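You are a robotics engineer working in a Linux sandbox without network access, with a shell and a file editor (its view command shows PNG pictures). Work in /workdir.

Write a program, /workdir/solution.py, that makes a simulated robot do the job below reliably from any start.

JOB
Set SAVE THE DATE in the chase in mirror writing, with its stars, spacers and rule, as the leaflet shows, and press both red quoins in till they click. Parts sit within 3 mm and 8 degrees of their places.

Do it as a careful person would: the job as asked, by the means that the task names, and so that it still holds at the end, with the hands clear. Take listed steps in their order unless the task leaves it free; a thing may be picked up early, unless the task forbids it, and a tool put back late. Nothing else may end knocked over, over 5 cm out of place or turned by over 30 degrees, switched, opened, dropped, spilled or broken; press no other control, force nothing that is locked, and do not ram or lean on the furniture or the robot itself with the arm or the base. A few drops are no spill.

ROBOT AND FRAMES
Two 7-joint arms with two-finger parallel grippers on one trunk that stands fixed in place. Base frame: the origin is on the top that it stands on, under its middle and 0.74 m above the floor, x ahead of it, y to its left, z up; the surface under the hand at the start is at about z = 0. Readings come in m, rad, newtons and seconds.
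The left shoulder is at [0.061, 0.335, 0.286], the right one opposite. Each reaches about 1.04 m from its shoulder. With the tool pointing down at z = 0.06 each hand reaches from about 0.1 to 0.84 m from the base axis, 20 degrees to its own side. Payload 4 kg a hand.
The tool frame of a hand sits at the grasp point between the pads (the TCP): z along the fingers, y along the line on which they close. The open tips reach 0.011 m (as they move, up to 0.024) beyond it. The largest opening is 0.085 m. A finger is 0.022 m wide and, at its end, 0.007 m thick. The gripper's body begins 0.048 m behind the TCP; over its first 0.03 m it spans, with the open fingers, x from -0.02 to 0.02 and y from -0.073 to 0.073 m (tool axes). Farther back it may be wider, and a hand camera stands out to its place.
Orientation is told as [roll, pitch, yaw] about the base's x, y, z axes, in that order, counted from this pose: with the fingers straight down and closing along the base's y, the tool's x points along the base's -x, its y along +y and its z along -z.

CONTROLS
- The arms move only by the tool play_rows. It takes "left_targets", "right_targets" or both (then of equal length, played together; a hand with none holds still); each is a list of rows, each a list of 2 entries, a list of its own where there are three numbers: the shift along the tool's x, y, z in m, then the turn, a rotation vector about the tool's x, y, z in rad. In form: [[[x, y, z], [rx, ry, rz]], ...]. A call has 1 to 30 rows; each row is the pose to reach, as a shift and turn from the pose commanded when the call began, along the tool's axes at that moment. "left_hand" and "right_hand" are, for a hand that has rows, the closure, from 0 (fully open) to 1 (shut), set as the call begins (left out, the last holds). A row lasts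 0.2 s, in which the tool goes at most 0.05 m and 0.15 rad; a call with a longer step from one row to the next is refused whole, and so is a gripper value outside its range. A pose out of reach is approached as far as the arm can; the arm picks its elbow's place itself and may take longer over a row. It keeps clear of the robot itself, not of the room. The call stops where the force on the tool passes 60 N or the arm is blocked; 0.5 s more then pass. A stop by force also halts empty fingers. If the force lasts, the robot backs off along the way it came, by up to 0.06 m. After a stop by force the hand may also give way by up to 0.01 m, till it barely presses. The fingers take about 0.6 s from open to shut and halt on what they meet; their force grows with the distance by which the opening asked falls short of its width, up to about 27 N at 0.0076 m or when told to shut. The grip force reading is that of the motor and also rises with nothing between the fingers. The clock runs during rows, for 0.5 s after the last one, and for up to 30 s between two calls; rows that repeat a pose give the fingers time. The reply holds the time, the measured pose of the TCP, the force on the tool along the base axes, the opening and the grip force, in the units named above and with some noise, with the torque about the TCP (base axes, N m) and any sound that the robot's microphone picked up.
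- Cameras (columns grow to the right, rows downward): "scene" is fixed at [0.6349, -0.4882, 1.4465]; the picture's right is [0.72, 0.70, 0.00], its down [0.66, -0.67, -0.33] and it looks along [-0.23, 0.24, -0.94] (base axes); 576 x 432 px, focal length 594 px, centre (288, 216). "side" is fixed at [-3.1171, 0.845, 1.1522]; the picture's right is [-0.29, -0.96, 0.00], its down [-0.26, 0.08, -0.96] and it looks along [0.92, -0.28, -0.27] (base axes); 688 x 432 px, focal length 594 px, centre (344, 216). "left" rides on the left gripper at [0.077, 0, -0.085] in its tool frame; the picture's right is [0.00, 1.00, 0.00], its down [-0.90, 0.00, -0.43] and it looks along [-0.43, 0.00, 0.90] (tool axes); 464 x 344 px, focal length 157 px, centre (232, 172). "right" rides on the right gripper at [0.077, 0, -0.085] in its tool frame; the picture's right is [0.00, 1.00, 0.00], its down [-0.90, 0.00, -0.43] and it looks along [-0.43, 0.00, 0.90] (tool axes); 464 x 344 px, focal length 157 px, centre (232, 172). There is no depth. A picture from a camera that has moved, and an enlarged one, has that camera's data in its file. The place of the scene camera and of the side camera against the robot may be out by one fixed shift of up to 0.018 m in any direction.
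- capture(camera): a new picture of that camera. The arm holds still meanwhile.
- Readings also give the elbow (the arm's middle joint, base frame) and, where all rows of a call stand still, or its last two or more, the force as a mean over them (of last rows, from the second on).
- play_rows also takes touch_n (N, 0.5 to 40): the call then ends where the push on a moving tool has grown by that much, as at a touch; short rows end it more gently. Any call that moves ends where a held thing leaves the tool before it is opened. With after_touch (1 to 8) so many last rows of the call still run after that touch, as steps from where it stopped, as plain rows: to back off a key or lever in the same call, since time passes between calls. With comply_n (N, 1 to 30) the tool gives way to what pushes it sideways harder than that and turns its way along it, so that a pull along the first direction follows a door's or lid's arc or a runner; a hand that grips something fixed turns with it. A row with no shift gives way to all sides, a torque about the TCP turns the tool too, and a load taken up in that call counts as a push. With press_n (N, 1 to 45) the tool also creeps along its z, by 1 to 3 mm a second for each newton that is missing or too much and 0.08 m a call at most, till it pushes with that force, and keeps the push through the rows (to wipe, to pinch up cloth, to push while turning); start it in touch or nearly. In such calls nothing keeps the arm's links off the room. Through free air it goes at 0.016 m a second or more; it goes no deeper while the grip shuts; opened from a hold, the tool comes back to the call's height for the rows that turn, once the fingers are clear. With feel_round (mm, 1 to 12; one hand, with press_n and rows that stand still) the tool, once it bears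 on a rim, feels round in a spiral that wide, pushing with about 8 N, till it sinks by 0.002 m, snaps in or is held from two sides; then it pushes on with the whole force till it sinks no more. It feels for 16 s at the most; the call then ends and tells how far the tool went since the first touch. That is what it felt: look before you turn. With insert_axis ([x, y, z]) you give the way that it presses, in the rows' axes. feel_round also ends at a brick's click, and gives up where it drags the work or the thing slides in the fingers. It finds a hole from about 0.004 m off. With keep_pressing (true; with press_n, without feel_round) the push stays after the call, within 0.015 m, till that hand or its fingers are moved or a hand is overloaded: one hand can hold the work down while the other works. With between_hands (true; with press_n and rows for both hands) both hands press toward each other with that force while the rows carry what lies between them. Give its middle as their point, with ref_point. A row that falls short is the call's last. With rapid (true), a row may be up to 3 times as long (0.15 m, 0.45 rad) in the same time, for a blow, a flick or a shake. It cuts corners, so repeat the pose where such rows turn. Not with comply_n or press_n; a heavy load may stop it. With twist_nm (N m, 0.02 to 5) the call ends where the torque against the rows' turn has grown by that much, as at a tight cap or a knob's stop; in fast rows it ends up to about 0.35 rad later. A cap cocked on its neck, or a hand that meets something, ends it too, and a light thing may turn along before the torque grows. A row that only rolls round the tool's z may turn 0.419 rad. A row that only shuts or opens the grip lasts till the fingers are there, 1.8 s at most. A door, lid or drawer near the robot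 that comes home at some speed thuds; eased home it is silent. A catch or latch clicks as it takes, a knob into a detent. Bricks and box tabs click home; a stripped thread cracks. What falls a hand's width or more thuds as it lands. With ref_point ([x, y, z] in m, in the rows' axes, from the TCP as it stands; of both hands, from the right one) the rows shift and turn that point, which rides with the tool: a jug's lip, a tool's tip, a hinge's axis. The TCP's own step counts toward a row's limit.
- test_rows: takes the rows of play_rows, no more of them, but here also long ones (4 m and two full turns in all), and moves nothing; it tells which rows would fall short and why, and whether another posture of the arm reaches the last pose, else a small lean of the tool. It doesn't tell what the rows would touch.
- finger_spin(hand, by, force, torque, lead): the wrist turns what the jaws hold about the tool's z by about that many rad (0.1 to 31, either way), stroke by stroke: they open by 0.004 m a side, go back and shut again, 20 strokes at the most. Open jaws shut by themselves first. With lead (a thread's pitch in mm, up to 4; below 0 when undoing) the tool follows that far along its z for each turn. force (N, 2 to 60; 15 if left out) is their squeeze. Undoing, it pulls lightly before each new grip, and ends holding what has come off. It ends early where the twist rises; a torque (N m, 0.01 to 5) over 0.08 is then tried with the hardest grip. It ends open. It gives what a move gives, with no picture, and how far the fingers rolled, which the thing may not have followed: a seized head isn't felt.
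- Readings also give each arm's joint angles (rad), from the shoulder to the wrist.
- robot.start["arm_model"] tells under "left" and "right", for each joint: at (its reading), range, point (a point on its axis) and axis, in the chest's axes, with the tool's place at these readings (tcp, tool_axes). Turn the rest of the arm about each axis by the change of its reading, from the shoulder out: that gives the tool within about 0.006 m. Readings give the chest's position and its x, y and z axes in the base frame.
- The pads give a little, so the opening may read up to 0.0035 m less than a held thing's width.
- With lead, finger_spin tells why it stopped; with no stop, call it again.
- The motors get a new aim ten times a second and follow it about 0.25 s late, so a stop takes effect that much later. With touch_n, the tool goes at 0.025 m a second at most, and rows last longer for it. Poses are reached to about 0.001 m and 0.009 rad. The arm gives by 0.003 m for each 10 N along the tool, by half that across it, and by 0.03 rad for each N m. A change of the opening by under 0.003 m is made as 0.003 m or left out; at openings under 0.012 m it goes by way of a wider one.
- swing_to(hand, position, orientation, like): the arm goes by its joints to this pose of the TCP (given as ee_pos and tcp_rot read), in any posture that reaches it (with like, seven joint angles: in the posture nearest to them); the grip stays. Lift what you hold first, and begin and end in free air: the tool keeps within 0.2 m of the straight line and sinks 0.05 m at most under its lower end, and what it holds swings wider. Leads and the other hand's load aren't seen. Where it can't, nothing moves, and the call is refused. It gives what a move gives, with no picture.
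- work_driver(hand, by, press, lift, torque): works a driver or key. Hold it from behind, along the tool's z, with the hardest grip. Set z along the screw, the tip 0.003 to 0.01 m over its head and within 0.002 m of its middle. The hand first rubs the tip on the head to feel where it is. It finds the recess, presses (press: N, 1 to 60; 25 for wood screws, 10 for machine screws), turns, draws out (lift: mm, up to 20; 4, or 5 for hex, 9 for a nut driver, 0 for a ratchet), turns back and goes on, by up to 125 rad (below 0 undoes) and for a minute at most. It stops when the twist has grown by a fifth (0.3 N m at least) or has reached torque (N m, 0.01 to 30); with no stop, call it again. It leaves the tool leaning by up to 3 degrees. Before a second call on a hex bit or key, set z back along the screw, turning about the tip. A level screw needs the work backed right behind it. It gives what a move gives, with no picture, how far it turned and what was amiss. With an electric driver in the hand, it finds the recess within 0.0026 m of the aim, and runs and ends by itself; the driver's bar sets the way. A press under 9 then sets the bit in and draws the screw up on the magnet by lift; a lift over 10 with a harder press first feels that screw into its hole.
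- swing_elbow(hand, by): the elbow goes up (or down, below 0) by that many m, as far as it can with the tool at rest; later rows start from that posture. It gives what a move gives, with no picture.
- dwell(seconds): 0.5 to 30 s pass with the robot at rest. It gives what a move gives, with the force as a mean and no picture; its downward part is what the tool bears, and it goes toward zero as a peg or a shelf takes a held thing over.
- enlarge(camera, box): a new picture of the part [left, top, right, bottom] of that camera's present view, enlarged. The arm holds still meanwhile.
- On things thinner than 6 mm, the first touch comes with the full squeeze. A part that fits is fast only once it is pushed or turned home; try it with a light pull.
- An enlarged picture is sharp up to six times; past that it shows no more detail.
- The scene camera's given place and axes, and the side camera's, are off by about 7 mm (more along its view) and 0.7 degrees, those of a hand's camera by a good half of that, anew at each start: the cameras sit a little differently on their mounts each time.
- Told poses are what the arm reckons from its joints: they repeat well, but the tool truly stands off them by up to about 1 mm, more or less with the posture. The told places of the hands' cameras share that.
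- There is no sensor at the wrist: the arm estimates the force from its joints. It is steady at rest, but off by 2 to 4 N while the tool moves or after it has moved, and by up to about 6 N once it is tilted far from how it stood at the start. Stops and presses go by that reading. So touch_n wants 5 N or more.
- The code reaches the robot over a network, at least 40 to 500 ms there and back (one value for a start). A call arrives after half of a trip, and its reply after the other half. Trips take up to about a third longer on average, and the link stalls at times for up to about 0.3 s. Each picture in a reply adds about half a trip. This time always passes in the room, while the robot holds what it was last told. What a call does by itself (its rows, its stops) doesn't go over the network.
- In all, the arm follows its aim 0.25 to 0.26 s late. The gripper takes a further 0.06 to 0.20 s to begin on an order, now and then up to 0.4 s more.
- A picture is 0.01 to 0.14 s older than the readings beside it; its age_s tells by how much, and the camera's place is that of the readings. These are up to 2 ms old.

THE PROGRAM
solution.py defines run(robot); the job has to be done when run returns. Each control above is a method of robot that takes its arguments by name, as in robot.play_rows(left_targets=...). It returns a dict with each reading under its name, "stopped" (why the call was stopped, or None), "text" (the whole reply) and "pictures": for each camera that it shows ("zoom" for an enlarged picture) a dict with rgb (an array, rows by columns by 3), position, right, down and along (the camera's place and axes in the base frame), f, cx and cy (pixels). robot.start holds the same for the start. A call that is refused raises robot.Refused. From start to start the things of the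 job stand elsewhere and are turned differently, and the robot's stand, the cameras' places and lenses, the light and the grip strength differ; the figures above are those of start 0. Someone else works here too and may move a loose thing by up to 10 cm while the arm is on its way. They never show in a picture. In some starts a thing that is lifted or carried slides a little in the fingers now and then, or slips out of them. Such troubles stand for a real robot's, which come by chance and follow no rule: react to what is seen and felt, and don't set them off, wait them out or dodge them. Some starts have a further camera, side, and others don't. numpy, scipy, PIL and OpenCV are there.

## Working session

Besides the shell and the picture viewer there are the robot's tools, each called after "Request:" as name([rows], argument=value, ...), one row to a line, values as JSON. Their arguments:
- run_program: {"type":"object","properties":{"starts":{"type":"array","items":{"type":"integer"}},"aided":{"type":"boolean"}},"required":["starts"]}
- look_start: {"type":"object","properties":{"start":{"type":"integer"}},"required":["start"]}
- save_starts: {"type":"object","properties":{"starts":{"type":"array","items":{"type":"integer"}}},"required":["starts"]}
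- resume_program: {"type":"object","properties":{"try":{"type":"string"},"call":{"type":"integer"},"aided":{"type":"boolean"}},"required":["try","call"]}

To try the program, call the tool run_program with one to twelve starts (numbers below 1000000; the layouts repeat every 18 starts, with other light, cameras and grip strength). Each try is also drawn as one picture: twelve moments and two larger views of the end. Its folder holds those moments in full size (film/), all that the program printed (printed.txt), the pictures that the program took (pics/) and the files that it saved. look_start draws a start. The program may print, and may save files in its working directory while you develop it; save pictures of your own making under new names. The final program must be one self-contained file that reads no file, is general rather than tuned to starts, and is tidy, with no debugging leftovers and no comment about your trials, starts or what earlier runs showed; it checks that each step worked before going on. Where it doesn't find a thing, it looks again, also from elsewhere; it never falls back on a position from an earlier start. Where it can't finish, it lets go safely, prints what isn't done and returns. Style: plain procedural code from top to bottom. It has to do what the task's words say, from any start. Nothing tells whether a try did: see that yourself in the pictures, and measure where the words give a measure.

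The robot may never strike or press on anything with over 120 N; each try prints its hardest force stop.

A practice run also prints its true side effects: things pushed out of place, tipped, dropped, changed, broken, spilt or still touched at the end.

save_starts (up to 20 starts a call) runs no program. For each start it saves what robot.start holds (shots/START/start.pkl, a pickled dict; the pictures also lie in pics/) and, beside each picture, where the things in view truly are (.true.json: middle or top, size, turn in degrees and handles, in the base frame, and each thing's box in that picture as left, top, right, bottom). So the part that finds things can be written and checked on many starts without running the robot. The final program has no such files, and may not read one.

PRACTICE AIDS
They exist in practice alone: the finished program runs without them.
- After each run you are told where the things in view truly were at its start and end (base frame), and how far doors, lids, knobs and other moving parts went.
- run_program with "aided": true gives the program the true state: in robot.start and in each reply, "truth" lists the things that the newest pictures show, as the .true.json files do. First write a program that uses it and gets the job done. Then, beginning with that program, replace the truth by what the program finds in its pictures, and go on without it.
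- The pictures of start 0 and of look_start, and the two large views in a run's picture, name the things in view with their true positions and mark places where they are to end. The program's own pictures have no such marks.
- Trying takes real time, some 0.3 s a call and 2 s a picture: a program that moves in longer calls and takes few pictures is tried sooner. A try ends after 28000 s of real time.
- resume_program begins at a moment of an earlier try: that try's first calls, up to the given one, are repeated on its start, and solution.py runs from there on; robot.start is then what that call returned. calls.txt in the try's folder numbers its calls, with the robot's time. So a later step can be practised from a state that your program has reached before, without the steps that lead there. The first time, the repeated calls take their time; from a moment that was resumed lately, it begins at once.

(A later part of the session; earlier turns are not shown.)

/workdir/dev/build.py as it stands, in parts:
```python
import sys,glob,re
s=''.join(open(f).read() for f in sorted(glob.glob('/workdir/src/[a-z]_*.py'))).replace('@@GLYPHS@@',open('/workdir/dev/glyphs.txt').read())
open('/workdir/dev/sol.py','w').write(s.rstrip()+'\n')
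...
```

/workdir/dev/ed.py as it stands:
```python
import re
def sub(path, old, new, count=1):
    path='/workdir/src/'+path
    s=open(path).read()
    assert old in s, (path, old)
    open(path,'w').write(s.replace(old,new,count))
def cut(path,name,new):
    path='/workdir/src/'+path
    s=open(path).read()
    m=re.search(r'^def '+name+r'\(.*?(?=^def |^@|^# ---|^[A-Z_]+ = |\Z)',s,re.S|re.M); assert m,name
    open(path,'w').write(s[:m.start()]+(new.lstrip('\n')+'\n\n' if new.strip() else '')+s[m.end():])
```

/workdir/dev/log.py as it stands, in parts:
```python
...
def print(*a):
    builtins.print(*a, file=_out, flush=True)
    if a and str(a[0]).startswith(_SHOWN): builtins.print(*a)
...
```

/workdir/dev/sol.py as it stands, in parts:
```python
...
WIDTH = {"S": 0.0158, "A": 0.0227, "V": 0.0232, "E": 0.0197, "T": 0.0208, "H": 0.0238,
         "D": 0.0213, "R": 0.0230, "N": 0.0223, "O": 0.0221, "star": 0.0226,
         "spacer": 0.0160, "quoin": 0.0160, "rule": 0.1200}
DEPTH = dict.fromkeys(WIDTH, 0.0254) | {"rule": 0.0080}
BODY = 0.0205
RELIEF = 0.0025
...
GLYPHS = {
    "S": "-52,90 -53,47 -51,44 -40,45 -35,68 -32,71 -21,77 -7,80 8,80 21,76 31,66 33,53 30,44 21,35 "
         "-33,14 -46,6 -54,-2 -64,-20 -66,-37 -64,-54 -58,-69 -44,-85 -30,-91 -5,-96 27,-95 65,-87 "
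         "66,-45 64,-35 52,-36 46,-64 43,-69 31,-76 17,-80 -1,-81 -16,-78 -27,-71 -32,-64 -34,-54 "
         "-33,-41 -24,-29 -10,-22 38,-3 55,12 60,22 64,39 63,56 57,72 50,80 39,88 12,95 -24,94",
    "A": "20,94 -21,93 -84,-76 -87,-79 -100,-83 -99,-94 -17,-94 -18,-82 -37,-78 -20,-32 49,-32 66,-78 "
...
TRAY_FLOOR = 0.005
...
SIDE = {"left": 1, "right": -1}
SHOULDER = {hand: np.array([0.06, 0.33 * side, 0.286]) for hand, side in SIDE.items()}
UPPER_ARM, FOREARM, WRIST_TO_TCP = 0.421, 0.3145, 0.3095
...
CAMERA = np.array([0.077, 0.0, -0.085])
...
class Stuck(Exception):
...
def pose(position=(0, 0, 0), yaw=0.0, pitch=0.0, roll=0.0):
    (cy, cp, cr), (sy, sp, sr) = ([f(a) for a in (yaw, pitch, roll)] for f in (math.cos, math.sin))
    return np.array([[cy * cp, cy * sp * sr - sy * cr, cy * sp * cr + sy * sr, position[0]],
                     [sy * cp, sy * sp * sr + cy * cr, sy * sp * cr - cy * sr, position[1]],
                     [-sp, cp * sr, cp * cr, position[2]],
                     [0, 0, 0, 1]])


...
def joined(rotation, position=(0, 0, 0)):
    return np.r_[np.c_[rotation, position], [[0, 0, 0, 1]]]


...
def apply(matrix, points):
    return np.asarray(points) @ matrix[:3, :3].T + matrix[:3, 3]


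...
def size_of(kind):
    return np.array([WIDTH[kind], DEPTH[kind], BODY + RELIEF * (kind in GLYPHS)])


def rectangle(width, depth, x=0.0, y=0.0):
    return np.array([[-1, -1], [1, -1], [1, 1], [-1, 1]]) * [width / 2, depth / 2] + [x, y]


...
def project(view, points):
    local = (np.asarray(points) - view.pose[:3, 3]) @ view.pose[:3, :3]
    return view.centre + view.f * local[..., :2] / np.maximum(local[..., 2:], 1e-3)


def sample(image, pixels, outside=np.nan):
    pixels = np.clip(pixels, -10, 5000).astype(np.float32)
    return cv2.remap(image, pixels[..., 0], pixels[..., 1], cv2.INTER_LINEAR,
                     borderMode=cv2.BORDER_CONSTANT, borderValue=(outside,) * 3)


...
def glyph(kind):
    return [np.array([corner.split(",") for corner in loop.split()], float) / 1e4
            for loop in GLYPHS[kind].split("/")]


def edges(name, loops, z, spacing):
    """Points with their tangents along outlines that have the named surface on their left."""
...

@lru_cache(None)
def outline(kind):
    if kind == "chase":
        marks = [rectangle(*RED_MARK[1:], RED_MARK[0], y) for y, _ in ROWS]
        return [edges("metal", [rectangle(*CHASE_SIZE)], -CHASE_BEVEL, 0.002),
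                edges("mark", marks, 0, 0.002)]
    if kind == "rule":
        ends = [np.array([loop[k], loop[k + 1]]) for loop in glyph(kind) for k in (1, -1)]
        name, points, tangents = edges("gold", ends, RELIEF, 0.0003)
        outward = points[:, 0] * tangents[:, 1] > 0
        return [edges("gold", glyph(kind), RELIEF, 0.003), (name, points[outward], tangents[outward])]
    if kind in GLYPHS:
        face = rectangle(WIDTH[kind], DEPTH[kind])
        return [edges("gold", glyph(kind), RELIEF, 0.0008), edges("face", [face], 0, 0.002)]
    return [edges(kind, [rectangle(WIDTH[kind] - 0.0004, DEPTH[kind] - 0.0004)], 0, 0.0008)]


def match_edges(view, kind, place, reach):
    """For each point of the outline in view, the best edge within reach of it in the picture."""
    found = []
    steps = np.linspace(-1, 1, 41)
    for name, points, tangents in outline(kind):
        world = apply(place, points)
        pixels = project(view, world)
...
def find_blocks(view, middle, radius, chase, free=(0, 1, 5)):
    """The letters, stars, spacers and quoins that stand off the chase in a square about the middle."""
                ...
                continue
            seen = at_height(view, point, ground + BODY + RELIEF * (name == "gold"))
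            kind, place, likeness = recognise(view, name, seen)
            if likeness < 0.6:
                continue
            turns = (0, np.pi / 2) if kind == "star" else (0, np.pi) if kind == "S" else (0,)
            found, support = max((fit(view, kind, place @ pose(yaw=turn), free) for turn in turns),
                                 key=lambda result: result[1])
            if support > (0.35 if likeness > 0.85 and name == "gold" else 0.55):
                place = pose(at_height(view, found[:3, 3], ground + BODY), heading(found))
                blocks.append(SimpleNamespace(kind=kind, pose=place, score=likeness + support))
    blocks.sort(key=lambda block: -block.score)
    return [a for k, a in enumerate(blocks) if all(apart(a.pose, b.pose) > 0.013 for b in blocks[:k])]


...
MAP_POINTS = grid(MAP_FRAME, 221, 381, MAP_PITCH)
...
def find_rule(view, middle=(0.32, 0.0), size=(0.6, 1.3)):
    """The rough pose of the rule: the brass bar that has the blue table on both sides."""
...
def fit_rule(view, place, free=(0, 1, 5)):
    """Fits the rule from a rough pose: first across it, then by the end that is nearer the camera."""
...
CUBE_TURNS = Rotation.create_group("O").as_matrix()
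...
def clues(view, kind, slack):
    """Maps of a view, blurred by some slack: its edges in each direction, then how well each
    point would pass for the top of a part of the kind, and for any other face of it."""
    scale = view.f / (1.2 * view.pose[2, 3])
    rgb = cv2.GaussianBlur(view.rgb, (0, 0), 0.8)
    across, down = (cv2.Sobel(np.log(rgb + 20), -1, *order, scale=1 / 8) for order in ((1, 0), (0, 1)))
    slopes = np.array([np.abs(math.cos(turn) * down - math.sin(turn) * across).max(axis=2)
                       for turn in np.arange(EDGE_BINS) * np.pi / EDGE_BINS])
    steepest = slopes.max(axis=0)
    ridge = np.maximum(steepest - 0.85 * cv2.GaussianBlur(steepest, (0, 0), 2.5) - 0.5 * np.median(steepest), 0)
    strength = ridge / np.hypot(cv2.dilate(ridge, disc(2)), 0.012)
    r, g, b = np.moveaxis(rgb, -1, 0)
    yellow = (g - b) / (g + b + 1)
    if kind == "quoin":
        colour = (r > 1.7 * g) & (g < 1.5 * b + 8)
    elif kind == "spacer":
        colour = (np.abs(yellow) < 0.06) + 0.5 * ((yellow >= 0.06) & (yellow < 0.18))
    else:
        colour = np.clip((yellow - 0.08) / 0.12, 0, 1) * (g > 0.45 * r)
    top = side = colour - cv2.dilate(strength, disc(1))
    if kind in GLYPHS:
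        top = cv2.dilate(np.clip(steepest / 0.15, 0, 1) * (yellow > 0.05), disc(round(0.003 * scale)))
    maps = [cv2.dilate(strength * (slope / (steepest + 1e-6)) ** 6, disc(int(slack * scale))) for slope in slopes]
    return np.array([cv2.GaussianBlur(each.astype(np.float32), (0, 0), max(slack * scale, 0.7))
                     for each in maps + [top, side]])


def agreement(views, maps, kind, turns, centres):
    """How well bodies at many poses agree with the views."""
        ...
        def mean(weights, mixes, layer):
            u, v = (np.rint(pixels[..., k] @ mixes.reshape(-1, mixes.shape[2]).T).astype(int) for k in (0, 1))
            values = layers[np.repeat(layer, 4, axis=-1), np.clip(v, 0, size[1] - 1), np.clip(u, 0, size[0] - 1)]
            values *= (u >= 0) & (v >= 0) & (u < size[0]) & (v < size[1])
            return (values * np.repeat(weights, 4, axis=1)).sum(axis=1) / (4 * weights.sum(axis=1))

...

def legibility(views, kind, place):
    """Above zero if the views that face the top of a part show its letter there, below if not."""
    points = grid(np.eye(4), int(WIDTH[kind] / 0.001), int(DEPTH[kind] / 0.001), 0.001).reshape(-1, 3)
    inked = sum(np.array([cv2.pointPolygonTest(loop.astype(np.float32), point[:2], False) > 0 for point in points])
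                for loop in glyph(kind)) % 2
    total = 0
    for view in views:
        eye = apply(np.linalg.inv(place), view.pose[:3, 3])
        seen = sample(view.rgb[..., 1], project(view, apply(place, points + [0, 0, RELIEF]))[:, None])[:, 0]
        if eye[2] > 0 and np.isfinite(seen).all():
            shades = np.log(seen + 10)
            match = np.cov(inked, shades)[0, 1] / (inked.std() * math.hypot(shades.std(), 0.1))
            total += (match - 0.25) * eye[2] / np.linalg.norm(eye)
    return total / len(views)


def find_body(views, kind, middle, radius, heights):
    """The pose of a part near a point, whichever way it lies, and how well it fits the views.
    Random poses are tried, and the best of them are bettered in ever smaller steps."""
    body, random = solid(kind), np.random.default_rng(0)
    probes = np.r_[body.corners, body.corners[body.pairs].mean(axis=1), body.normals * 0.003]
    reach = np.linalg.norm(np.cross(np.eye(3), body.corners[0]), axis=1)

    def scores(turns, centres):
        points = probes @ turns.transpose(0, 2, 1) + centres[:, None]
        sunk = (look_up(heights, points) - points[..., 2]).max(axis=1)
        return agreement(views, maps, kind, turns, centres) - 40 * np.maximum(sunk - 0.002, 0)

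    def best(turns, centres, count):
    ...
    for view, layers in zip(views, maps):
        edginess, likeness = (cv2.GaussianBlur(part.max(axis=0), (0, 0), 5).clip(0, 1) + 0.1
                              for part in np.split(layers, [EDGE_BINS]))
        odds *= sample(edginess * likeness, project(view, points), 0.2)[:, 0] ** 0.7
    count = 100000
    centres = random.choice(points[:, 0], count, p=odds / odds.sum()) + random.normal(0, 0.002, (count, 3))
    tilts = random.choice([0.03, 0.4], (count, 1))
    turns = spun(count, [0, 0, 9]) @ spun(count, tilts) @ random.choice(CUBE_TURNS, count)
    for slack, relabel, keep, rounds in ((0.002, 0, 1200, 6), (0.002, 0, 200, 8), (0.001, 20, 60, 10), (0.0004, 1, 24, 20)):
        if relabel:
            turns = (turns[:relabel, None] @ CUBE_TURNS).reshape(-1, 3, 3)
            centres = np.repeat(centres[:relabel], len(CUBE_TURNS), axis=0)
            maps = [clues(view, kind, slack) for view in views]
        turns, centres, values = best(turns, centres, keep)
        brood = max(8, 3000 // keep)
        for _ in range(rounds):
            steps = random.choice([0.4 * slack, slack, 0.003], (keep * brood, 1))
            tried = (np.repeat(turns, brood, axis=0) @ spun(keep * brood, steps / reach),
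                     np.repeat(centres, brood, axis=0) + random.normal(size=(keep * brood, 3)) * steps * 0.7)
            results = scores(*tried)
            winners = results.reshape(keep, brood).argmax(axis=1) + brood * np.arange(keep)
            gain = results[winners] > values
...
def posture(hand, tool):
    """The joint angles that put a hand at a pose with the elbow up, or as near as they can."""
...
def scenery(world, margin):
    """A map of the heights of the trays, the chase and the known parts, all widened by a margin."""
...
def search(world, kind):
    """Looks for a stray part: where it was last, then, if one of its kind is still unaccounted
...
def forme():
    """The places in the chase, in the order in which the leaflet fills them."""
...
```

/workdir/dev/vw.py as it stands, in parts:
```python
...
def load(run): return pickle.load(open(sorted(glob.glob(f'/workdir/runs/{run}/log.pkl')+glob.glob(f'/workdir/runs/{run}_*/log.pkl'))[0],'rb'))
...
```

```bash
cd /workdir; cp src/b_tell.py /tmp/b_tell_old.py; cat > /tmp/e.py <<'EOF'
import sys; sys.path.insert(0,'/workdir/dev')
from ed import *
cut('b_tell.py','legibility','''
@lru_cache(None)
def ink(kind):
    """Points on the raised face of a part, about its centre, and how far each is inked above the mean."""
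    spots = np.array(list(product(np.linspace(-0.46, 0.46, 12), repeat=2))) * size_of(kind)[:2]
    inked = sum(np.array([cv2.pointPolygonTest(loop.astype(np.float32), spot, False) > 0 for spot in spots])
                for loop in glyph(kind)) % 2
    return np.c_[spots, np.full(len(spots), BODY / 2 + RELIEF)], (inked - inked.mean()) / inked.std()


def legibility(views, kind, turns, centres):
    """For many poses: above zero if the views that face the top show the letter there, below if not."""
    points, inked = ink(kind)
    points = points @ turns.transpose(0, 2, 1) + centres[:, None]
    total = 0
    for view in views:
        eyes = view.pose[:3, 3] - centres
        facing = (turns[:, :, 2] * eyes).sum(axis=1) / np.linalg.norm(eyes, axis=1)
        shades = np.log(sample(view.rgb[..., 1], project(view, points)) + 10)
        match = shades @ inked / len(inked) / np.hypot(shades.std(axis=1), 0.1)
        total += np.nan_to_num(match - 0.25) * facing.clip(0)
    return total / len(views)
''')
sub('b_tell.py','def find_body(views, kind, middle, radius, heights):','def find_body(views, kind, middle, radius, heights, hunches):')
sub('b_tell.py','Random poses are tried, and','Some hunches and many random poses are tried, and')
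sub('b_tell.py','''        return agreement(views, maps, kind, turns, centres) - 40 * np.maximum(sunk - 0.002, 0)
''','''        read = legibility(views, kind, turns, centres) if kind in GLYPHS and slack < 0.002 else 0
        return agreement(views, maps, kind, turns, centres) + 0.7 * read - 40 * np.maximum(sunk - 0.002, 0)
''')
sub('b_tell.py','''(0.001, 20, 60, 10), (0.0004, 1, 24, 20)):''','''(0.001, 20, 60, 8), (0.0004, 3, 24, 12)):''')
sub('b_tell.py','''        if relabel:
            turns = (turns[:relabel, None] @ CUBE_TURNS).reshape(-1, 3, 3)
            centres = np.repeat(centres[:relabel], len(CUBE_TURNS), axis=0)
''','''        if relabel:
            turns = np.array([*(turns[:relabel, None] @ CUBE_TURNS).reshape(-1, 3, 3), *(each[:3, :3] for each in hunches)])
            centres = np.array([*np.repeat(centres[:relabel], len(CUBE_TURNS), axis=0),
                                *(apply(each, (0, 0, -BODY / 2)) for each in hunches)])
''')
sub('b_tell.py','''    if kind == "spacer":
        turns[turns[:, 2, 2] < 0] *= [1, -1, -1]
    places = [joined(turn, centre) @ pose((0, 0, BODY / 2)) for turn, centre in zip(turns, centres)]
    if kind in GLYPHS:
        values += [0.7 * legibility(views, kind, place) for place in places]
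    return places[np.argmax(values)], values.max()
''','''    turn = turns[0] * [1, -1, -1] if kind == "spacer" and turns[0, 2, 2] < 0 else turns[0]
    return joined(turn, centres[0]) @ pose((0, 0, BODY / 2)), values[0]
''')
sub('b_see.py','''    return [edges(kind, [rectangle(WIDTH[kind] - 0.0004, DEPTH[kind] - 0.0004)], 0, 0.0008)]''','''    bevels = 0.0008 if kind == "spacer" else 0.0003
    return [edges(kind, [rectangle(WIDTH[kind] - bevels, DEPTH[kind] - bevels)], 0, 0.0008)]''')
sub('b_see.py','''(0.35 if likeness > 0.85 and name == "gold" else 0.55)''','''(0.35 if likeness > 0.86 else 0.55)''')
EOF
python3 /tmp/e.py; python3 dev/build.py; cat > dev/replay.py <<'EOF'
"python3 dev/replay.py regex(kind|name) [part of n]"
import sys,re,glob,pickle,time,os
os.environ['OMP_NUM_THREADS']=os.environ['OPENBLAS_NUM_THREADS']='1'
sys.path.insert(0,'/workdir/dev')
from sol import *
import vw
cv2.setNumThreads(1)
def setup(c):
    e=c['pics'][0]; views=[vw.view(x) for x in c['pics']]
    w=SimpleNamespace(chase=e['chase'],done=forme()[:e['done']],loose=[],floors={TRAY_FLOOR:np.full(MAP_POINTS.shape[:2],-1.0)})
    hunches=[b.pose for b in find_blocks(views[0],c['point'],0.15,w.chase) if b.kind==c['kind'] and any(math.dist(b.pose[:2,3],s[:2])<0.005 for s in c['strangers'])]
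    if c['kind']=='rule' and (r:=find_rule(views[0],c['point'][:2],(0.4,0.4))) is not None: hunches.append(fit_rule(views[0],r)[0])
    return views,w,hunches
if __name__=='__main__':
  fs=sorted(glob.glob('/workdir/dev/cases/*.pkl'))
  if len(sys.argv)>2: fs=fs[int(sys.argv[2])::int(sys.argv[3])]
  for f in fs:
    c=pickle.load(open(f,'rb'))
    if not (re.fullmatch(sys.argv[1],c['kind']) or re.fullmatch(sys.argv[1],c['name'])): continue
    views,w,hunches=setup(c); t=time.time()
    p,s=find_body(views,c['kind'],c['point'],0.1,scenery(w,-0.0045),hunches)
    d=np.linalg.norm(p[:3,3]-c['pos'])*1000; u=np.linalg.norm(np.abs(p[2,:3])-np.abs(c['up']))+2*(p[2,2]*c['up'][2]<-0.3)
    print(c['name'],c['kind'],f"old {c['score']:.2f} new {s:.2f} d {d:.1f} u {u:.2f}",np.round(p[:3,3],3),np.round(p[2,:3],2),'H'*len(hunches),f'{time.time()-t:.0f}s',flush=True)
EOF
(python3 dev/replay.py '.*' 0 2 > /tmp/r0.txt 2>&1 &  python3 dev/replay.py '.*' 1 2 > /tmp/r1.txt 2>&1 & sleep 100; head -20 /tmp/r0.txt)
```

```text
017_start0_24 A old 1.30 new 1.25 d 0.4 u 0.02 [0.09  0.083 0.025] [-0.   -0.01  1.  ] H 6s
017_start12_60 D old 1.34 new 1.32 d 0.5 u 0.01 [ 0.27  -0.183  0.026] [-0.   -0.01  1.  ] H 6s
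017_start13_87 rule old 0.85 new 0.86 d 0.8 u 0.01 [0.498 0.29  0.059] [-1.   -0.01  0.  ]  5s
017_start15_48 E old 0.97 new 0.95 d 0.5 u 0.01 [0.238 0.007 0.03 ] [ 0.   -0.78  0.62]  5s
017_start24_56 star old 1.06 new 0.96 d 0.7 u 0.01 [ 0.308 -0.039  0.02 ] [-0.01  0.02  1.  ] H 5s
017_start9_64 A old 1.33 new 1.28 d 0.8 u 0.01 [0.331 0.213 0.026] [-0. -0.  1.] H 6s
018_start10_30 A old 1.04 new 1.02 d 0.4 u 0.01 [0.378 0.008 0.032] [-0.01 -0.59  0.8 ]  5s
018_start10_45 V old 1.20 new 1.18 d 0.4 u 0.01 [0.409 0.2   0.026] [-0.02 -0.01  1.  ] H 5s
018_start10_73 H old 1.17 new 1.13 d 0.9 u 0.02 [ 0.355 -0.215  0.029] [-0.   -0.32  0.95] H 5s
018_start10_92 spacer old 0.97 new 0.97 d 0.7 u 0.01 [ 0.285 -0.079  0.031] [0.   0.39 0.92]  4s
018_start10_111 D old 1.20 new 1.20 d 0.5 u 0.01 [ 0.325 -0.188  0.026] [0.46 0.37 0.81] H 6s
018_start10_134 E old 0.89 new 0.91 d 97.7 u 1.39 [0.332 0.198 0.025] [-0.03  0.01  1.  ]  6s
018_start10_149 star old 0.91 new 0.91 d 0.3 u 0.00 [ 0.294 -0.269  0.016] [ 1.   -0.01  0.01]  5s
018_start10_164 spacer old 0.85 new 0.86 d 0.6 u 0.04 [ 0.258 -0.034  0.012] [0.03 1.   0.04]  4s
018_start10_174 spacer old 0.86 new 0.86 d 0.6 u 0.01 [ 0.481 -0.201  0.02 ] [0. 0. 1.] H 4s
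018_start10_189 rule old 0.58 new 0.90 d 7.2 u 0.15 [ 0.332 -0.022  0.029] [-0.   -0.2   0.98]  6s
018_start10_232 rule old 0.66 new 0.66 d 1.0 u 0.01 [0.268 0.183 0.005] [-0.02 -0.99 -0.1 ]  6s
018_start10_288 rule old 0.62 new 0.60 d 53.6 u 0.01 [ 0.243 -0.449  0.006] [ 0.   -0.48 -0.88]  6s
```

```bash
cd /workdir; cat > /tmp/t.py <<'EOF'
import sys,glob,re; sys.path.insert(0,'/workdir/dev')
from sol import *
def fk(hand,q):
    s=SIDE[hand]
    R=pose(yaw=-s*q[0],pitch=q[1])[:3,:3]; elbow=SHOULDER[hand]+UPPER_ARM*R[:,2]
    R=R@pose(yaw=-s*q[2],pitch=q[3])[:3,:3]; wrist=elbow+FOREARM*R[:,2]
    R=R@pose(yaw=s*q[4],pitch=q[5])[:3,:3]; tcp=wrist+WRIST_TO_TCP*R[:,2]
    return elbow,wrist,tcp,R
def tool_from(hand,q):
    s=SIDE[hand]; best=None
    for a in (1,-1):
      for b in (1,-1):
        R=pose(yaw=-s*q[0],pitch=q[1])[:3,:3]; e=SHOULDER[hand]+UPPER_ARM*R[:,2]
        R=R@pose(yaw=a*s*q[2],pitch=q[3])[:3,:3]; w=e+FOREARM*R[:,2]
        R=R@pose(yaw=b*s*q[4],pitch=q[5])[:3,:3]; t=w+WRIST_TO_TCP*R[:,2]
        yield (a,b),e,w,t,R
seen=set()
for f in sorted(glob.glob('/workdir/runs/01[4-8]_*/log.txt')):
    why=None
    for l in open(f):
        m=re.search(r'(left|right) hand out of reach.*would meet (the robot.s body|the other arm)',l)
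        if m: why=m
        m=re.match(r'\s+short \[.*?\] at \[(.*?)\] \S+ \S+ q (\[.*?\])',l)
        if m and why:
            at=np.array(m[1].split(),float); q=eval(m[2]); hand=why[1]; key=(hand,)+tuple(np.round(at/0.03))
            if key not in seen:
                seen.add(key)
                ab,e,w,t,R=min(tool_from(hand,q),key=lambda x:np.linalg.norm(x[3]-at))
                R=R@pose(yaw=ab[1]*SIDE[hand]*q[6]+np.pi)[:3,:3]
                print(hand[0],why[2][4:9],ab,f'{np.linalg.norm(t-at):.3f}','elbow',np.round(e,2),'wrist',np.round(w,3),'tcp',at,'cam',np.round(at+R@CAMERA,3),'y',np.round(R[:,1],2))
            why=None
print(np.round(facing('left',(0.3,0,0.1),0.5)[:3,:3],2)); q=posture('left',facing('left',(0.3,0,0.1),0.5,0.3)); print(np.round(q,2),np.round(facing('left',(0.3,0,0.1),0.5,0.3)[:3,:3],2))
for ab,e,w,t,R in tool_from('left',q): print(ab,np.round(t,3),np.round(R@pose(yaw=ab[1]*q[6]+np.pi)[:3,:3],2)[:,0])
EOF
python3 /tmp/t.py
```

```text
r robot (1, 1) 0.009 elbow [ 0.05 -0.35  0.71] wrist [-0.013 -0.072  0.566] tcp [-0.016 -0.08   0.256] cam [-0.091 -0.061  0.341] y [0.25 0.97 0.  ]
r robot (1, 1) 0.003 elbow [ 0.04 -0.17  0.67] wrist [0.075 0.026 0.431] tcp [0.074 0.028 0.12 ] cam [0.054 0.103 0.205] y [0.97 0.26 0.  ]
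l robot (1, 1) 0.005 elbow [0.01 0.15 0.66] wrist [ 0.062 -0.05   0.431] tcp [ 0.061 -0.054  0.119] cam [ 0.035 -0.127  0.204] y [-0.94  0.33 -0.  ]
l robot (1, 1) 0.003 elbow [0.08 0.03 0.58] wrist [ 0.162 -0.246  0.454] tcp [ 0.161 -0.247  0.142] cam [ 0.224 -0.291  0.227] y [-0.57 -0.82  0.  ]
r other (1, 1) 0.006 elbow [-0.02  0.03  0.49] wrist [0.088 0.219 0.267] tcp [0.34  0.257 0.087] cam [0.314 0.253 0.199] y [ 0.14 -0.99 -0.  ]
r robot (1, 1) 0.002 elbow [ 0.07 -0.18  0.68] wrist [0.08  0.007 0.429] tcp [0.079 0.008 0.119] cam [0.055 0.081 0.204] y [0.95 0.31 0.  ]
r robot (1, 1) 0.005 elbow [ 0.1  -0.21  0.69] wrist [ 0.074 -0.029  0.428] tcp [ 0.073 -0.034  0.12 ] cam [0.092 0.041 0.205] y [ 0.97 -0.25  0.  ]
r robot (1, 1) 0.007 elbow [ 0.14 -0.13  0.65] wrist [0.044 0.072 0.426] tcp [0.042 0.066 0.12 ] cam [0.005 0.133 0.205] y [ 0.87  0.48 -0.  ]
r robot (1, 1) 0.002 elbow [ 0.1  -0.05  0.59] wrist [0.13  0.22  0.429] tcp [0.127 0.22  0.12 ] cam [0.193 0.26  0.205] y [ 0.51 -0.86 -0.  ]
r other (1, 1) 0.006 elbow [0.   0.03 0.5 ] wrist [0.118 0.246 0.3  ] tcp [0.339 0.314 0.088] cam [0.327 0.311 0.202] y [ 0.29 -0.96  0.01]
r robot (1, 1) 0.005 elbow [-0.02  0.01  0.53] wrist [0.058 0.219 0.306] tcp [0.278 0.184 0.087] cam [0.27  0.185 0.201] y [-0.16 -0.99  0.  ]
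l robot (1, 1) 0.005 elbow [0.02 0.05 0.6 ] wrist [ 0.102 -0.209  0.433] tcp [ 0.099 -0.212  0.12 ] cam [ 0.163 -0.256  0.205] y [-0.57 -0.82  0.  ]
l robot (1, 1) 0.005 elbow [0.04 0.05 0.6 ] wrist [ 0.123 -0.214  0.46 ] tcp [ 0.122 -0.217  0.147] cam [ 0.181 -0.266  0.232] y [-0.64 -0.77 -0.  ]
l robot (1, 1) 0.009 elbow [0.16 0.16 0.66] wrist [ 0.065 -0.033  0.427] tcp [ 0.062 -0.027  0.12 ] cam [ 0.01  -0.083  0.205] y [-0.74  0.67 -0.  ]
r robot (1, 1) 0.006 elbow [ 0.09 -0.24  0.7 ] wrist [0.027 0.003 0.512] tcp [ 0.028 -0.004  0.204] cam [0.101 0.018 0.289] y [ 0.28 -0.96  0.  ]
l robot (1, 1) 0.004 elbow [0.05 0.29 0.71] wrist [0.04  0.043 0.513] tcp [0.038 0.039 0.203] cam [ 0.097 -0.01   0.288] y [-0.63 -0.77  0.  ]
r robot (1, -1) 0.002 elbow [ 0.06 -0.23  0.7 ] wrist [0.052 0.014 0.5  ] tcp [0.049 0.013 0.191] cam [0.086 0.081 0.275] y [ 0.88 -0.47 -0.01]
r other (1, 1) 0.002 elbow [0.11 0.01 0.53] wrist [0.108 0.245 0.33 ] tcp [0.296 0.258 0.086] cam [0.305 0.258 0.2  ] y [ 0.07 -1.   -0.01]
l robot (1, 1) 0.006 elbow [0.04 0.01 0.56] wrist [ 0.159 -0.247  0.433] tcp [ 0.16  -0.249  0.119] cam [ 0.227 -0.287  0.204] y [-0.49 -0.87 -0.01]
l robot (1, 1) 0.002 elbow [0.07 0.2  0.68] wrist [ 0.051 -0.01   0.448] tcp [ 0.05  -0.009  0.139] cam [-0.002 -0.066  0.224] y [-0.74  0.67 -0.  ]
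r robot (1, 1) 0.013 elbow [-0.08 -0.22  0.67] wrist [ 0.039 -0.048  0.434] tcp [ 0.035 -0.036  0.12 ] cam [0.038 0.041 0.205] y [ 1.   -0.04  0.  ]
r other (1, 1) 0.003 elbow [ 0.12 -0.07  0.61] wrist [0.139 0.219 0.498] tcp [0.137 0.217 0.19 ] cam [0.206 0.251 0.275] y [ 0.44 -0.9   0.  ]
r robot (1, 1) 0.005 elbow [ 0.07 -0.27  0.7 ] wrist [ 0.044 -0.032  0.499] tcp [ 0.043 -0.038  0.19 ] cam [0.048 0.039 0.275] y [ 1.   -0.07  0.  ]
r robot (1, 1) 0.005 elbow [ 0.09 -0.2   0.69] wrist [0.051 0.044 0.498] tcp [0.051 0.042 0.19 ] cam [0.034 0.116 0.276] y [0.98 0.22 0.01]
r other (1, 1) 0.006 elbow [-0.02  0.06  0.42] wrist [0.087 0.23  0.183] tcp [0.361 0.239 0.035] cam [0.321 0.238 0.142] y [ 0.02 -1.   -0.  ]
r other (1, 1) 0.006 elbow [-0.02  0.06  0.44] wrist [0.086 0.23  0.197] tcp [0.362 0.239 0.049] cam [0.322 0.238 0.156] y [ 0.03 -1.   -0.  ]
l robot (1, 1) 0.006 elbow [0.   0.04 0.59] wrist [ 0.11  -0.213  0.441] tcp [ 0.109 -0.216  0.127] cam [ 0.186 -0.212  0.212] y [ 0.06 -1.   -0.  ]
l robot (1, 1) 0.002 elbow [0.05 0.22 0.69] wrist [0.009 0.058 0.429] tcp [0.009 0.058 0.12 ] cam [ 0.027 -0.016  0.205] y [-0.97 -0.24  0.  ]
l robot (1, 1) 0.012 elbow [0.03 0.35 0.71] wrist [0.018 0.043 0.657] tcp [0.013 0.053 0.346] cam [-0.047  0.004  0.431] y [-0.64  0.77 -0.  ]
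r robot (1, 1) 0.004 elbow [ 0.08 -0.25  0.7 ] wrist [ 0.059 -0.015  0.492] tcp [ 0.058 -0.018  0.183] cam [0.094 0.05  0.268] y [ 0.88 -0.48  0.  ]
r robot (1, 1) 0.004 elbow [ 0.06 -0.14  0.66] wrist [-0.022  0.076  0.447] tcp [-0.023  0.071  0.138] cam [0.023 0.133 0.223] y [ 0.81 -0.59 -0.  ]
r robot (1, 1) 0.010 elbow [ 0.18 -0.14  0.64] wrist [0.039 0.038 0.424] tcp [0.04  0.031 0.12 ] cam [0.045 0.107 0.205] y [ 1.   -0.08  0.01]
l robot (1, 1) 0.011 elbow [0.15 0.22 0.68] wrist [ 0.043 -0.014  0.498] tcp [ 0.04  -0.004  0.192] cam [-0.024 -0.047  0.277] y [-0.56  0.83  0.  ]
l robot (1, 1) 0.007 elbow [0.12 0.19 0.68] wrist [ 0.064 -0.033  0.457] tcp [ 0.063 -0.026  0.15 ] cam [ 0.018 -0.089  0.235] y [-0.81  0.58 -0.  ]
r robot (1, 1) 0.001 elbow [ 0.04 -0.19  0.68] wrist [-0.001  0.06   0.504] tcp [-0.003  0.06   0.195] cam [0.038 0.125 0.28 ] y [ 0.85 -0.53 -0.  ]
l robot (1, 1) 0.014 elbow [0.1 0.3 0.7] wrist [ 0.038 -0.     0.641] tcp [0.032 0.014 0.332] cam [-0.045  0.015  0.417] y [0.02 1.   0.01]
r robot (1, 1) 0.008 elbow [-0.04  0.07  0.35] wrist [-0.249  0.203  0.155] tcp [0.019 0.126 0.023] cam [-0.021  0.137  0.13 ] y [-0.28 -0.96 -0.  ]
r robot (1, 1) 0.009 elbow [ 0.12 -0.1   0.64] wrist [-0.02   0.082  0.426] tcp [-0.019  0.075  0.12 ] cam [-0.025  0.151  0.205] y [ 1.    0.08 -0.  ]
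r robot (1, 1) 0.002 elbow [ 0.07 -0.15  0.67] wrist [0.065 0.052 0.429] tcp [0.064 0.052 0.119] cam [0.009 0.105 0.204] y [0.7  0.72 0.  ]
r robot (1, 1) 0.008 elbow [ 0.08 -0.29  0.7 ] wrist [-0.016 -0.04   0.53 ] tcp [-0.018 -0.049  0.221] cam [-0.004  0.027  0.306] y [ 0.98 -0.19  0.  ]
l robot (1, 1) 0.005 elbow [0.08 0.26 0.7 ] wrist [0.06  0.039 0.473] tcp [0.057 0.045 0.165] cam [ 0.088 -0.026  0.25 ] y [-0.92 -0.4  -0.  ]
l robot (1, 1) 0.004 elbow [0.02 0.19 0.68] wrist [0.032 0.061 0.395] tcp [0.033 0.059 0.084] cam [ 0.033 -0.018  0.169] y [-1.   -0.02 -0.01]
l robot (1, 1) 0.008 elbow [0.07 0.32 0.71] wrist [0.028 0.062 0.532] tcp [0.026 0.07  0.222] cam [-0.017  0.006  0.307] y [-0.83  0.56  0.  ]
l robot (1, 1) 0.002 elbow [0.04 0.19 0.68] wrist [ 0.032 -0.032  0.466] tcp [ 0.03  -0.034  0.155] cam [ 0.104 -0.055  0.24 ] y [-0.28 -0.96  0.  ]
r robot (1, 1) 0.003 elbow [ 0.03 -0.21  0.69] wrist [0.033 0.018 0.474] tcp [0.032 0.021 0.164] cam [0.107 0.035 0.249] y [ 0.18 -0.98 -0.  ]
r robot (1, 1) 0.012 elbow [-0.    0.05  0.46] wrist [-0.274  0.156  0.347] tcp [-0.025  0.178  0.168] cam [-0.045  0.176  0.281] y [ 0.1  -0.99 -0.  ]
r robot (1, 1) 0.011 elbow [0.   0.05 0.46] wrist [-0.269  0.151  0.327] tcp [-0.006  0.176  0.167] cam [-0.035  0.173  0.278] y [ 0.12 -0.99  0.  ]
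r robot (1, 1) 0.013 elbow [0.02 0.04 0.48] wrist [-0.27   0.118  0.378] tcp [-0.026  0.173  0.2  ] cam [-0.046  0.168  0.313] y [ 0.25 -0.97  0.  ]
r robot (1, 1) 0.012 elbow [-0.    0.05  0.46] wrist [-0.284  0.153  0.361] tcp [-0.046  0.177  0.168] cam [-0.06   0.175  0.282] y [ 0.12 -0.99 -0.  ]
[[ 0.9  -0.43  0.  ]
 [-0.43 -0.9   0.  ]
 [ 0.    0.   -1.  ]]
[ 1.07  0.43  0.    2.19  0.58  0.32 -1.17] [[ 0.86 -0.43  0.27]
 [-0.41 -0.9  -0.13]
 [ 0.3   0.   -0.96]]
(1, 1) [ 0.3 -0.   0.1] [ 0.86 -0.41  0.3 ]
(1, -1) [ 0.205 -0.051  0.1  ] [-0.13 -0.95  0.3 ]
(-1, 1) [ 0.3 -0.   0.1] [ 0.86 -0.41  0.3 ]
(-1, -1) [ 0.205 -0.051  0.1  ] [-0.13 -0.95  0.3 ]
```

```bash
cd /workdir; sleep 420; cat /tmp/r0.txt /tmp/r1.txt | wc -l; cat /tmp/r0.txt /tmp/r1.txt | sort | awk '$2=="rule" || $8>2.0 || $10>0.1 || ($4>0.75)!=($6>0.75)' | awk '!($4<0.66 && $6<0.66)' | cut -c1-130; python3 dev/vw.py 018_start1 '19[3-7]|20[2-4]' 4 0.75
```

```text
207
017_start13_83 rule old 0.92 new 0.91 d 0.9 u 0.01 [ 0.433 -0.001  0.004] [0.01 1.   0.  ] H 5s
017_start13_87 rule old 0.85 new 0.86 d 0.8 u 0.01 [0.498 0.29  0.059] [-1.   -0.01  0.  ]  5s
017_start13_92 rule old 0.79 new 1.08 d 2.4 u 0.03 [ 0.118 -0.2    0.021] [-0.  0.  1.] H 5s
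018_start10_134 E old 0.89 new 0.91 d 97.7 u 1.39 [0.332 0.198 0.025] [-0.03  0.01  1.  ]  6s
018_start10_184 rule old 0.54 new 0.89 d 6.5 u 0.09 [ 0.333 -0.02   0.029] [0. 0. 1.]  6s
018_start10_189 rule old 0.58 new 0.90 d 7.2 u 0.15 [ 0.332 -0.022  0.029] [-0.   -0.2   0.98]  6s
018_start10_194 rule old 0.71 new 0.85 d 6.9 u 0.12 [ 0.333 -0.023  0.028] [-0.   -0.01  1.  ]  6s
018_start10_232 rule old 0.66 new 0.66 d 1.0 u 0.01 [0.268 0.183 0.005] [-0.02 -0.99 -0.1 ]  6s
018_start10_339 quoin old 0.74 new 0.79 d 65.6 u 2.04 [0.373 0.06  0.028] [-0.03 -0.    1.  ]  5s
018_start19_133 T old 0.52 new 0.83 d 14.6 u 0.27 [0.26  0.252 0.027] [-0.01  0.01  1.  ]  6s
018_start19_20 S old 0.78 new 0.80 d 98.3 u 1.36 [ 0.404 -0.186  0.026] [-0.04 -0.    1.  ]  6s
018_start19_265 T old 0.47 new 0.89 d 168.0 u 0.31 [0.353 0.157 0.025] [ 0.   -0.01  1.  ]  6s
018_start19_270 T old 0.48 new 0.74 d 54.9 u 0.16 [ 0.471 -0.246  0.025] [-0.05 -0.01  1.  ]  6s
018_start19_381 E old 0.87 new 1.04 d 65.7 u 2.02 [ 0.471 -0.249  0.026] [ 0.01 -0.    1.  ]  6s
018_start19_386 E old 0.94 new 1.05 d 82.5 u 1.41 [ 0.471 -0.249  0.026] [-0.01 -0.    1.  ]  6s
018_start19_427 rule old 0.53 new 0.90 d 3.7 u 0.17 [ 0.328 -0.04   0.029] [0. 0. 1.]  6s
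018_start19_432 rule old 0.62 new 0.83 d 3.2 u 0.23 [ 0.327 -0.04   0.029] [0.   0.08 1.  ]  6s
018_start19_534 rule old 0.65 new 0.67 d 2.4 u 0.02 [0.423 0.33  0.006] [-0.   -1.    0.04]  6s
018_start19_79 spacer old 0.68 new 0.79 d 68.5 u 0.03 [0.221 0.061 0.02 ] [-0.03 -0.01  1.  ] H 4s
018_start19_83 spacer old 0.69 new 0.75 d 70.7 u 0.27 [0.221 0.06  0.02 ] [-0.03 -0.01  1.  ] H 4s
018_start19_88 spacer old 0.69 new 0.80 d 67.2 u 0.05 [0.221 0.061 0.019] [0.08 0.01 1.  ] H 4s
018_start1_225 H old 0.90 new 1.00 d 129.0 u 1.38 [ 0.469 -0.248  0.025] [ 0.04 -0.01  1.  ]  6s
018_start1_349 E old 0.43 new 0.90 d 144.6 u 2.04 [0.155 0.039 0.002] [ 0.01  0.01 -1.  ]  6s
018_start1_357 E old 0.48 new 0.96 d 13.1 u 0.08 [0.353 0.158 0.026] [-0.    0.01  1.  ]  6s
018_start1_362 E old 0.42 new 1.00 d 14.8 u 0.17 [ 0.469 -0.249  0.025] [-0.06  0.    1.  ]  6s
018_start1_483 spacer old 0.68 new 0.69 d 15.0 u 1.19 [ 0.233 -0.01   0.042] [ 0.19 -0.13  0.97]  4s
018_start1_487 spacer old 0.67 new 0.68 d 2.1 u 0.11 [ 0.241 -0.017  0.045] [-0.1   0.19  0.98]  4s
018_start1_498 spacer old 0.65 new 0.87 d 87.3 u 0.86 [0.498 0.099 0.02 ] [ 0.04 -0.02  1.  ] H 4s
018_start1_501 spacer old 0.69 new 0.75 d 116.1 u 1.39 [0.5  0.1  0.02] [-0.   -0.03  1.  ] H 3s
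018_start1_521 rule old 0.83 new 1.02 d 1.6 u 0.02 [ 0.347 -0.04   0.039] [-0.   -0.01  1.  ]  6s
018_start1_526 rule old 0.87 new 1.07 d 2.1 u 0.05 [ 0.139 -0.06   0.021] [0.01 0.01 1.  ] H 5s
018_start1_88 E old 0.48 new 0.96 d 131.4 u 0.01 [0.353 0.158 0.026] [-0.05  0.01  1.  ]  6s
018_start1_93 E old 0.43 new 0.97 d 82.3 u 0.26 [ 0.403 -0.303  0.025] [ 0.19 -0.01  0.98]  6s
018_start22_136 D old 1.00 new 1.16 d 51.9 u 1.40 [ 0.367 -0.279  0.025] [-0.01 -0.02  1.  ]  6s
018_start22_176 rule old 0.93 new 0.94 d 0.8 u 0.01 [ 0.467 -0.096  0.004] [-0.    1.   -0.01] H 5s
018_start22_180 rule old 0.92 new 0.91 d 0.6 u 0.01 [ 0.504 -0.269  0.059] [ 1.   -0.    0.01]  5s
018_start22_184 rule old 0.99 new 1.09 d 1.4 u 0.01 [ 0.501 -0.281  0.021] [-0.    0.01  1.  ] H 5s
018_start22_97 E old 1.00 new 0.98 d 82.7 u 1.41 [0.351 0.188 0.026] [-0.03 -0.    1.  ]  6s
018_start5_141 star old 0.94 new 0.92 d 96.3 u 1.39 [0.385 0.355 0.026] [-0.  0.  1.]  6s
018_start5_145 star old 0.88 new 0.93 d 96.2 u 1.40 [0.384 0.355 0.026] [-0.02 -0.    1.  ]  5s
018_start5_173 rule old 1.00 new 1.08 d 2.6 u 0.09 [0.403 0.114 0.021] [-0.   -0.02  1.  ] H 6s
018_start5_178 rule old 0.85 new 1.15 d 1.6 u 0.01 [0.4   0.115 0.021] [ 0.   -0.01  1.  ] H 6s
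018_start8_199 spacer old 0.87 new 0.87 d 20.4 u 0.00 [0.308 0.008 0.026] [-1.   -0.02  0.01]  4s
018_start8_219 spacer old 0.60 new 0.82 d 20.0 u 0.11 [0.268 0.272 0.024] [ 0.12 -0.02  0.99]  4s
018_start8_224 spacer old 0.36 new 0.68 d 12.8 u 0.28 [ 0.242 -0.18   0.018] [0.99 0.02 0.13]  5s
018_start8_348 H old 0.50 new 0.82 d 105.9 u 0.36 [0.278 0.328 0.024] [-0.11 -0.    0.99]  6s
018_start8_353 H old 0.51 new 1.02 d 83.7 u 0.35 [ 0.318 -0.24   0.025] [ 0.01 -0.01  1.  ]  6s
018_start8_371 H old 0.62 new 0.77 d 86.5 u 2.07 [ 0.243 -0.184  0.024] [-0.21  0.03  0.98]  6s
018_start8_527 E old 0.44 new 0.71 d 162.6 u 1.32 [0.258 0.216 0.026] [-0.01  0.02  1.  ]  6s
018_start8_532 E old 0.50 new 1.05 d 14.2 u 0.37 [ 0.319 -0.241  0.025] [-0.01  0.    1.  ]  6s
018_start8_634 rule old 0.78 new 0.79 d 0.6 u 0.02 [0.297 0.034 0.021] [-0.01  1.   -0.04]  6s
018_start8_72 spacer old 0.74 new 0.66 d 107.0 u 0.27 [ 0.253 -0.076  0.031] [-0.25 -0.17  0.95]  4s
```

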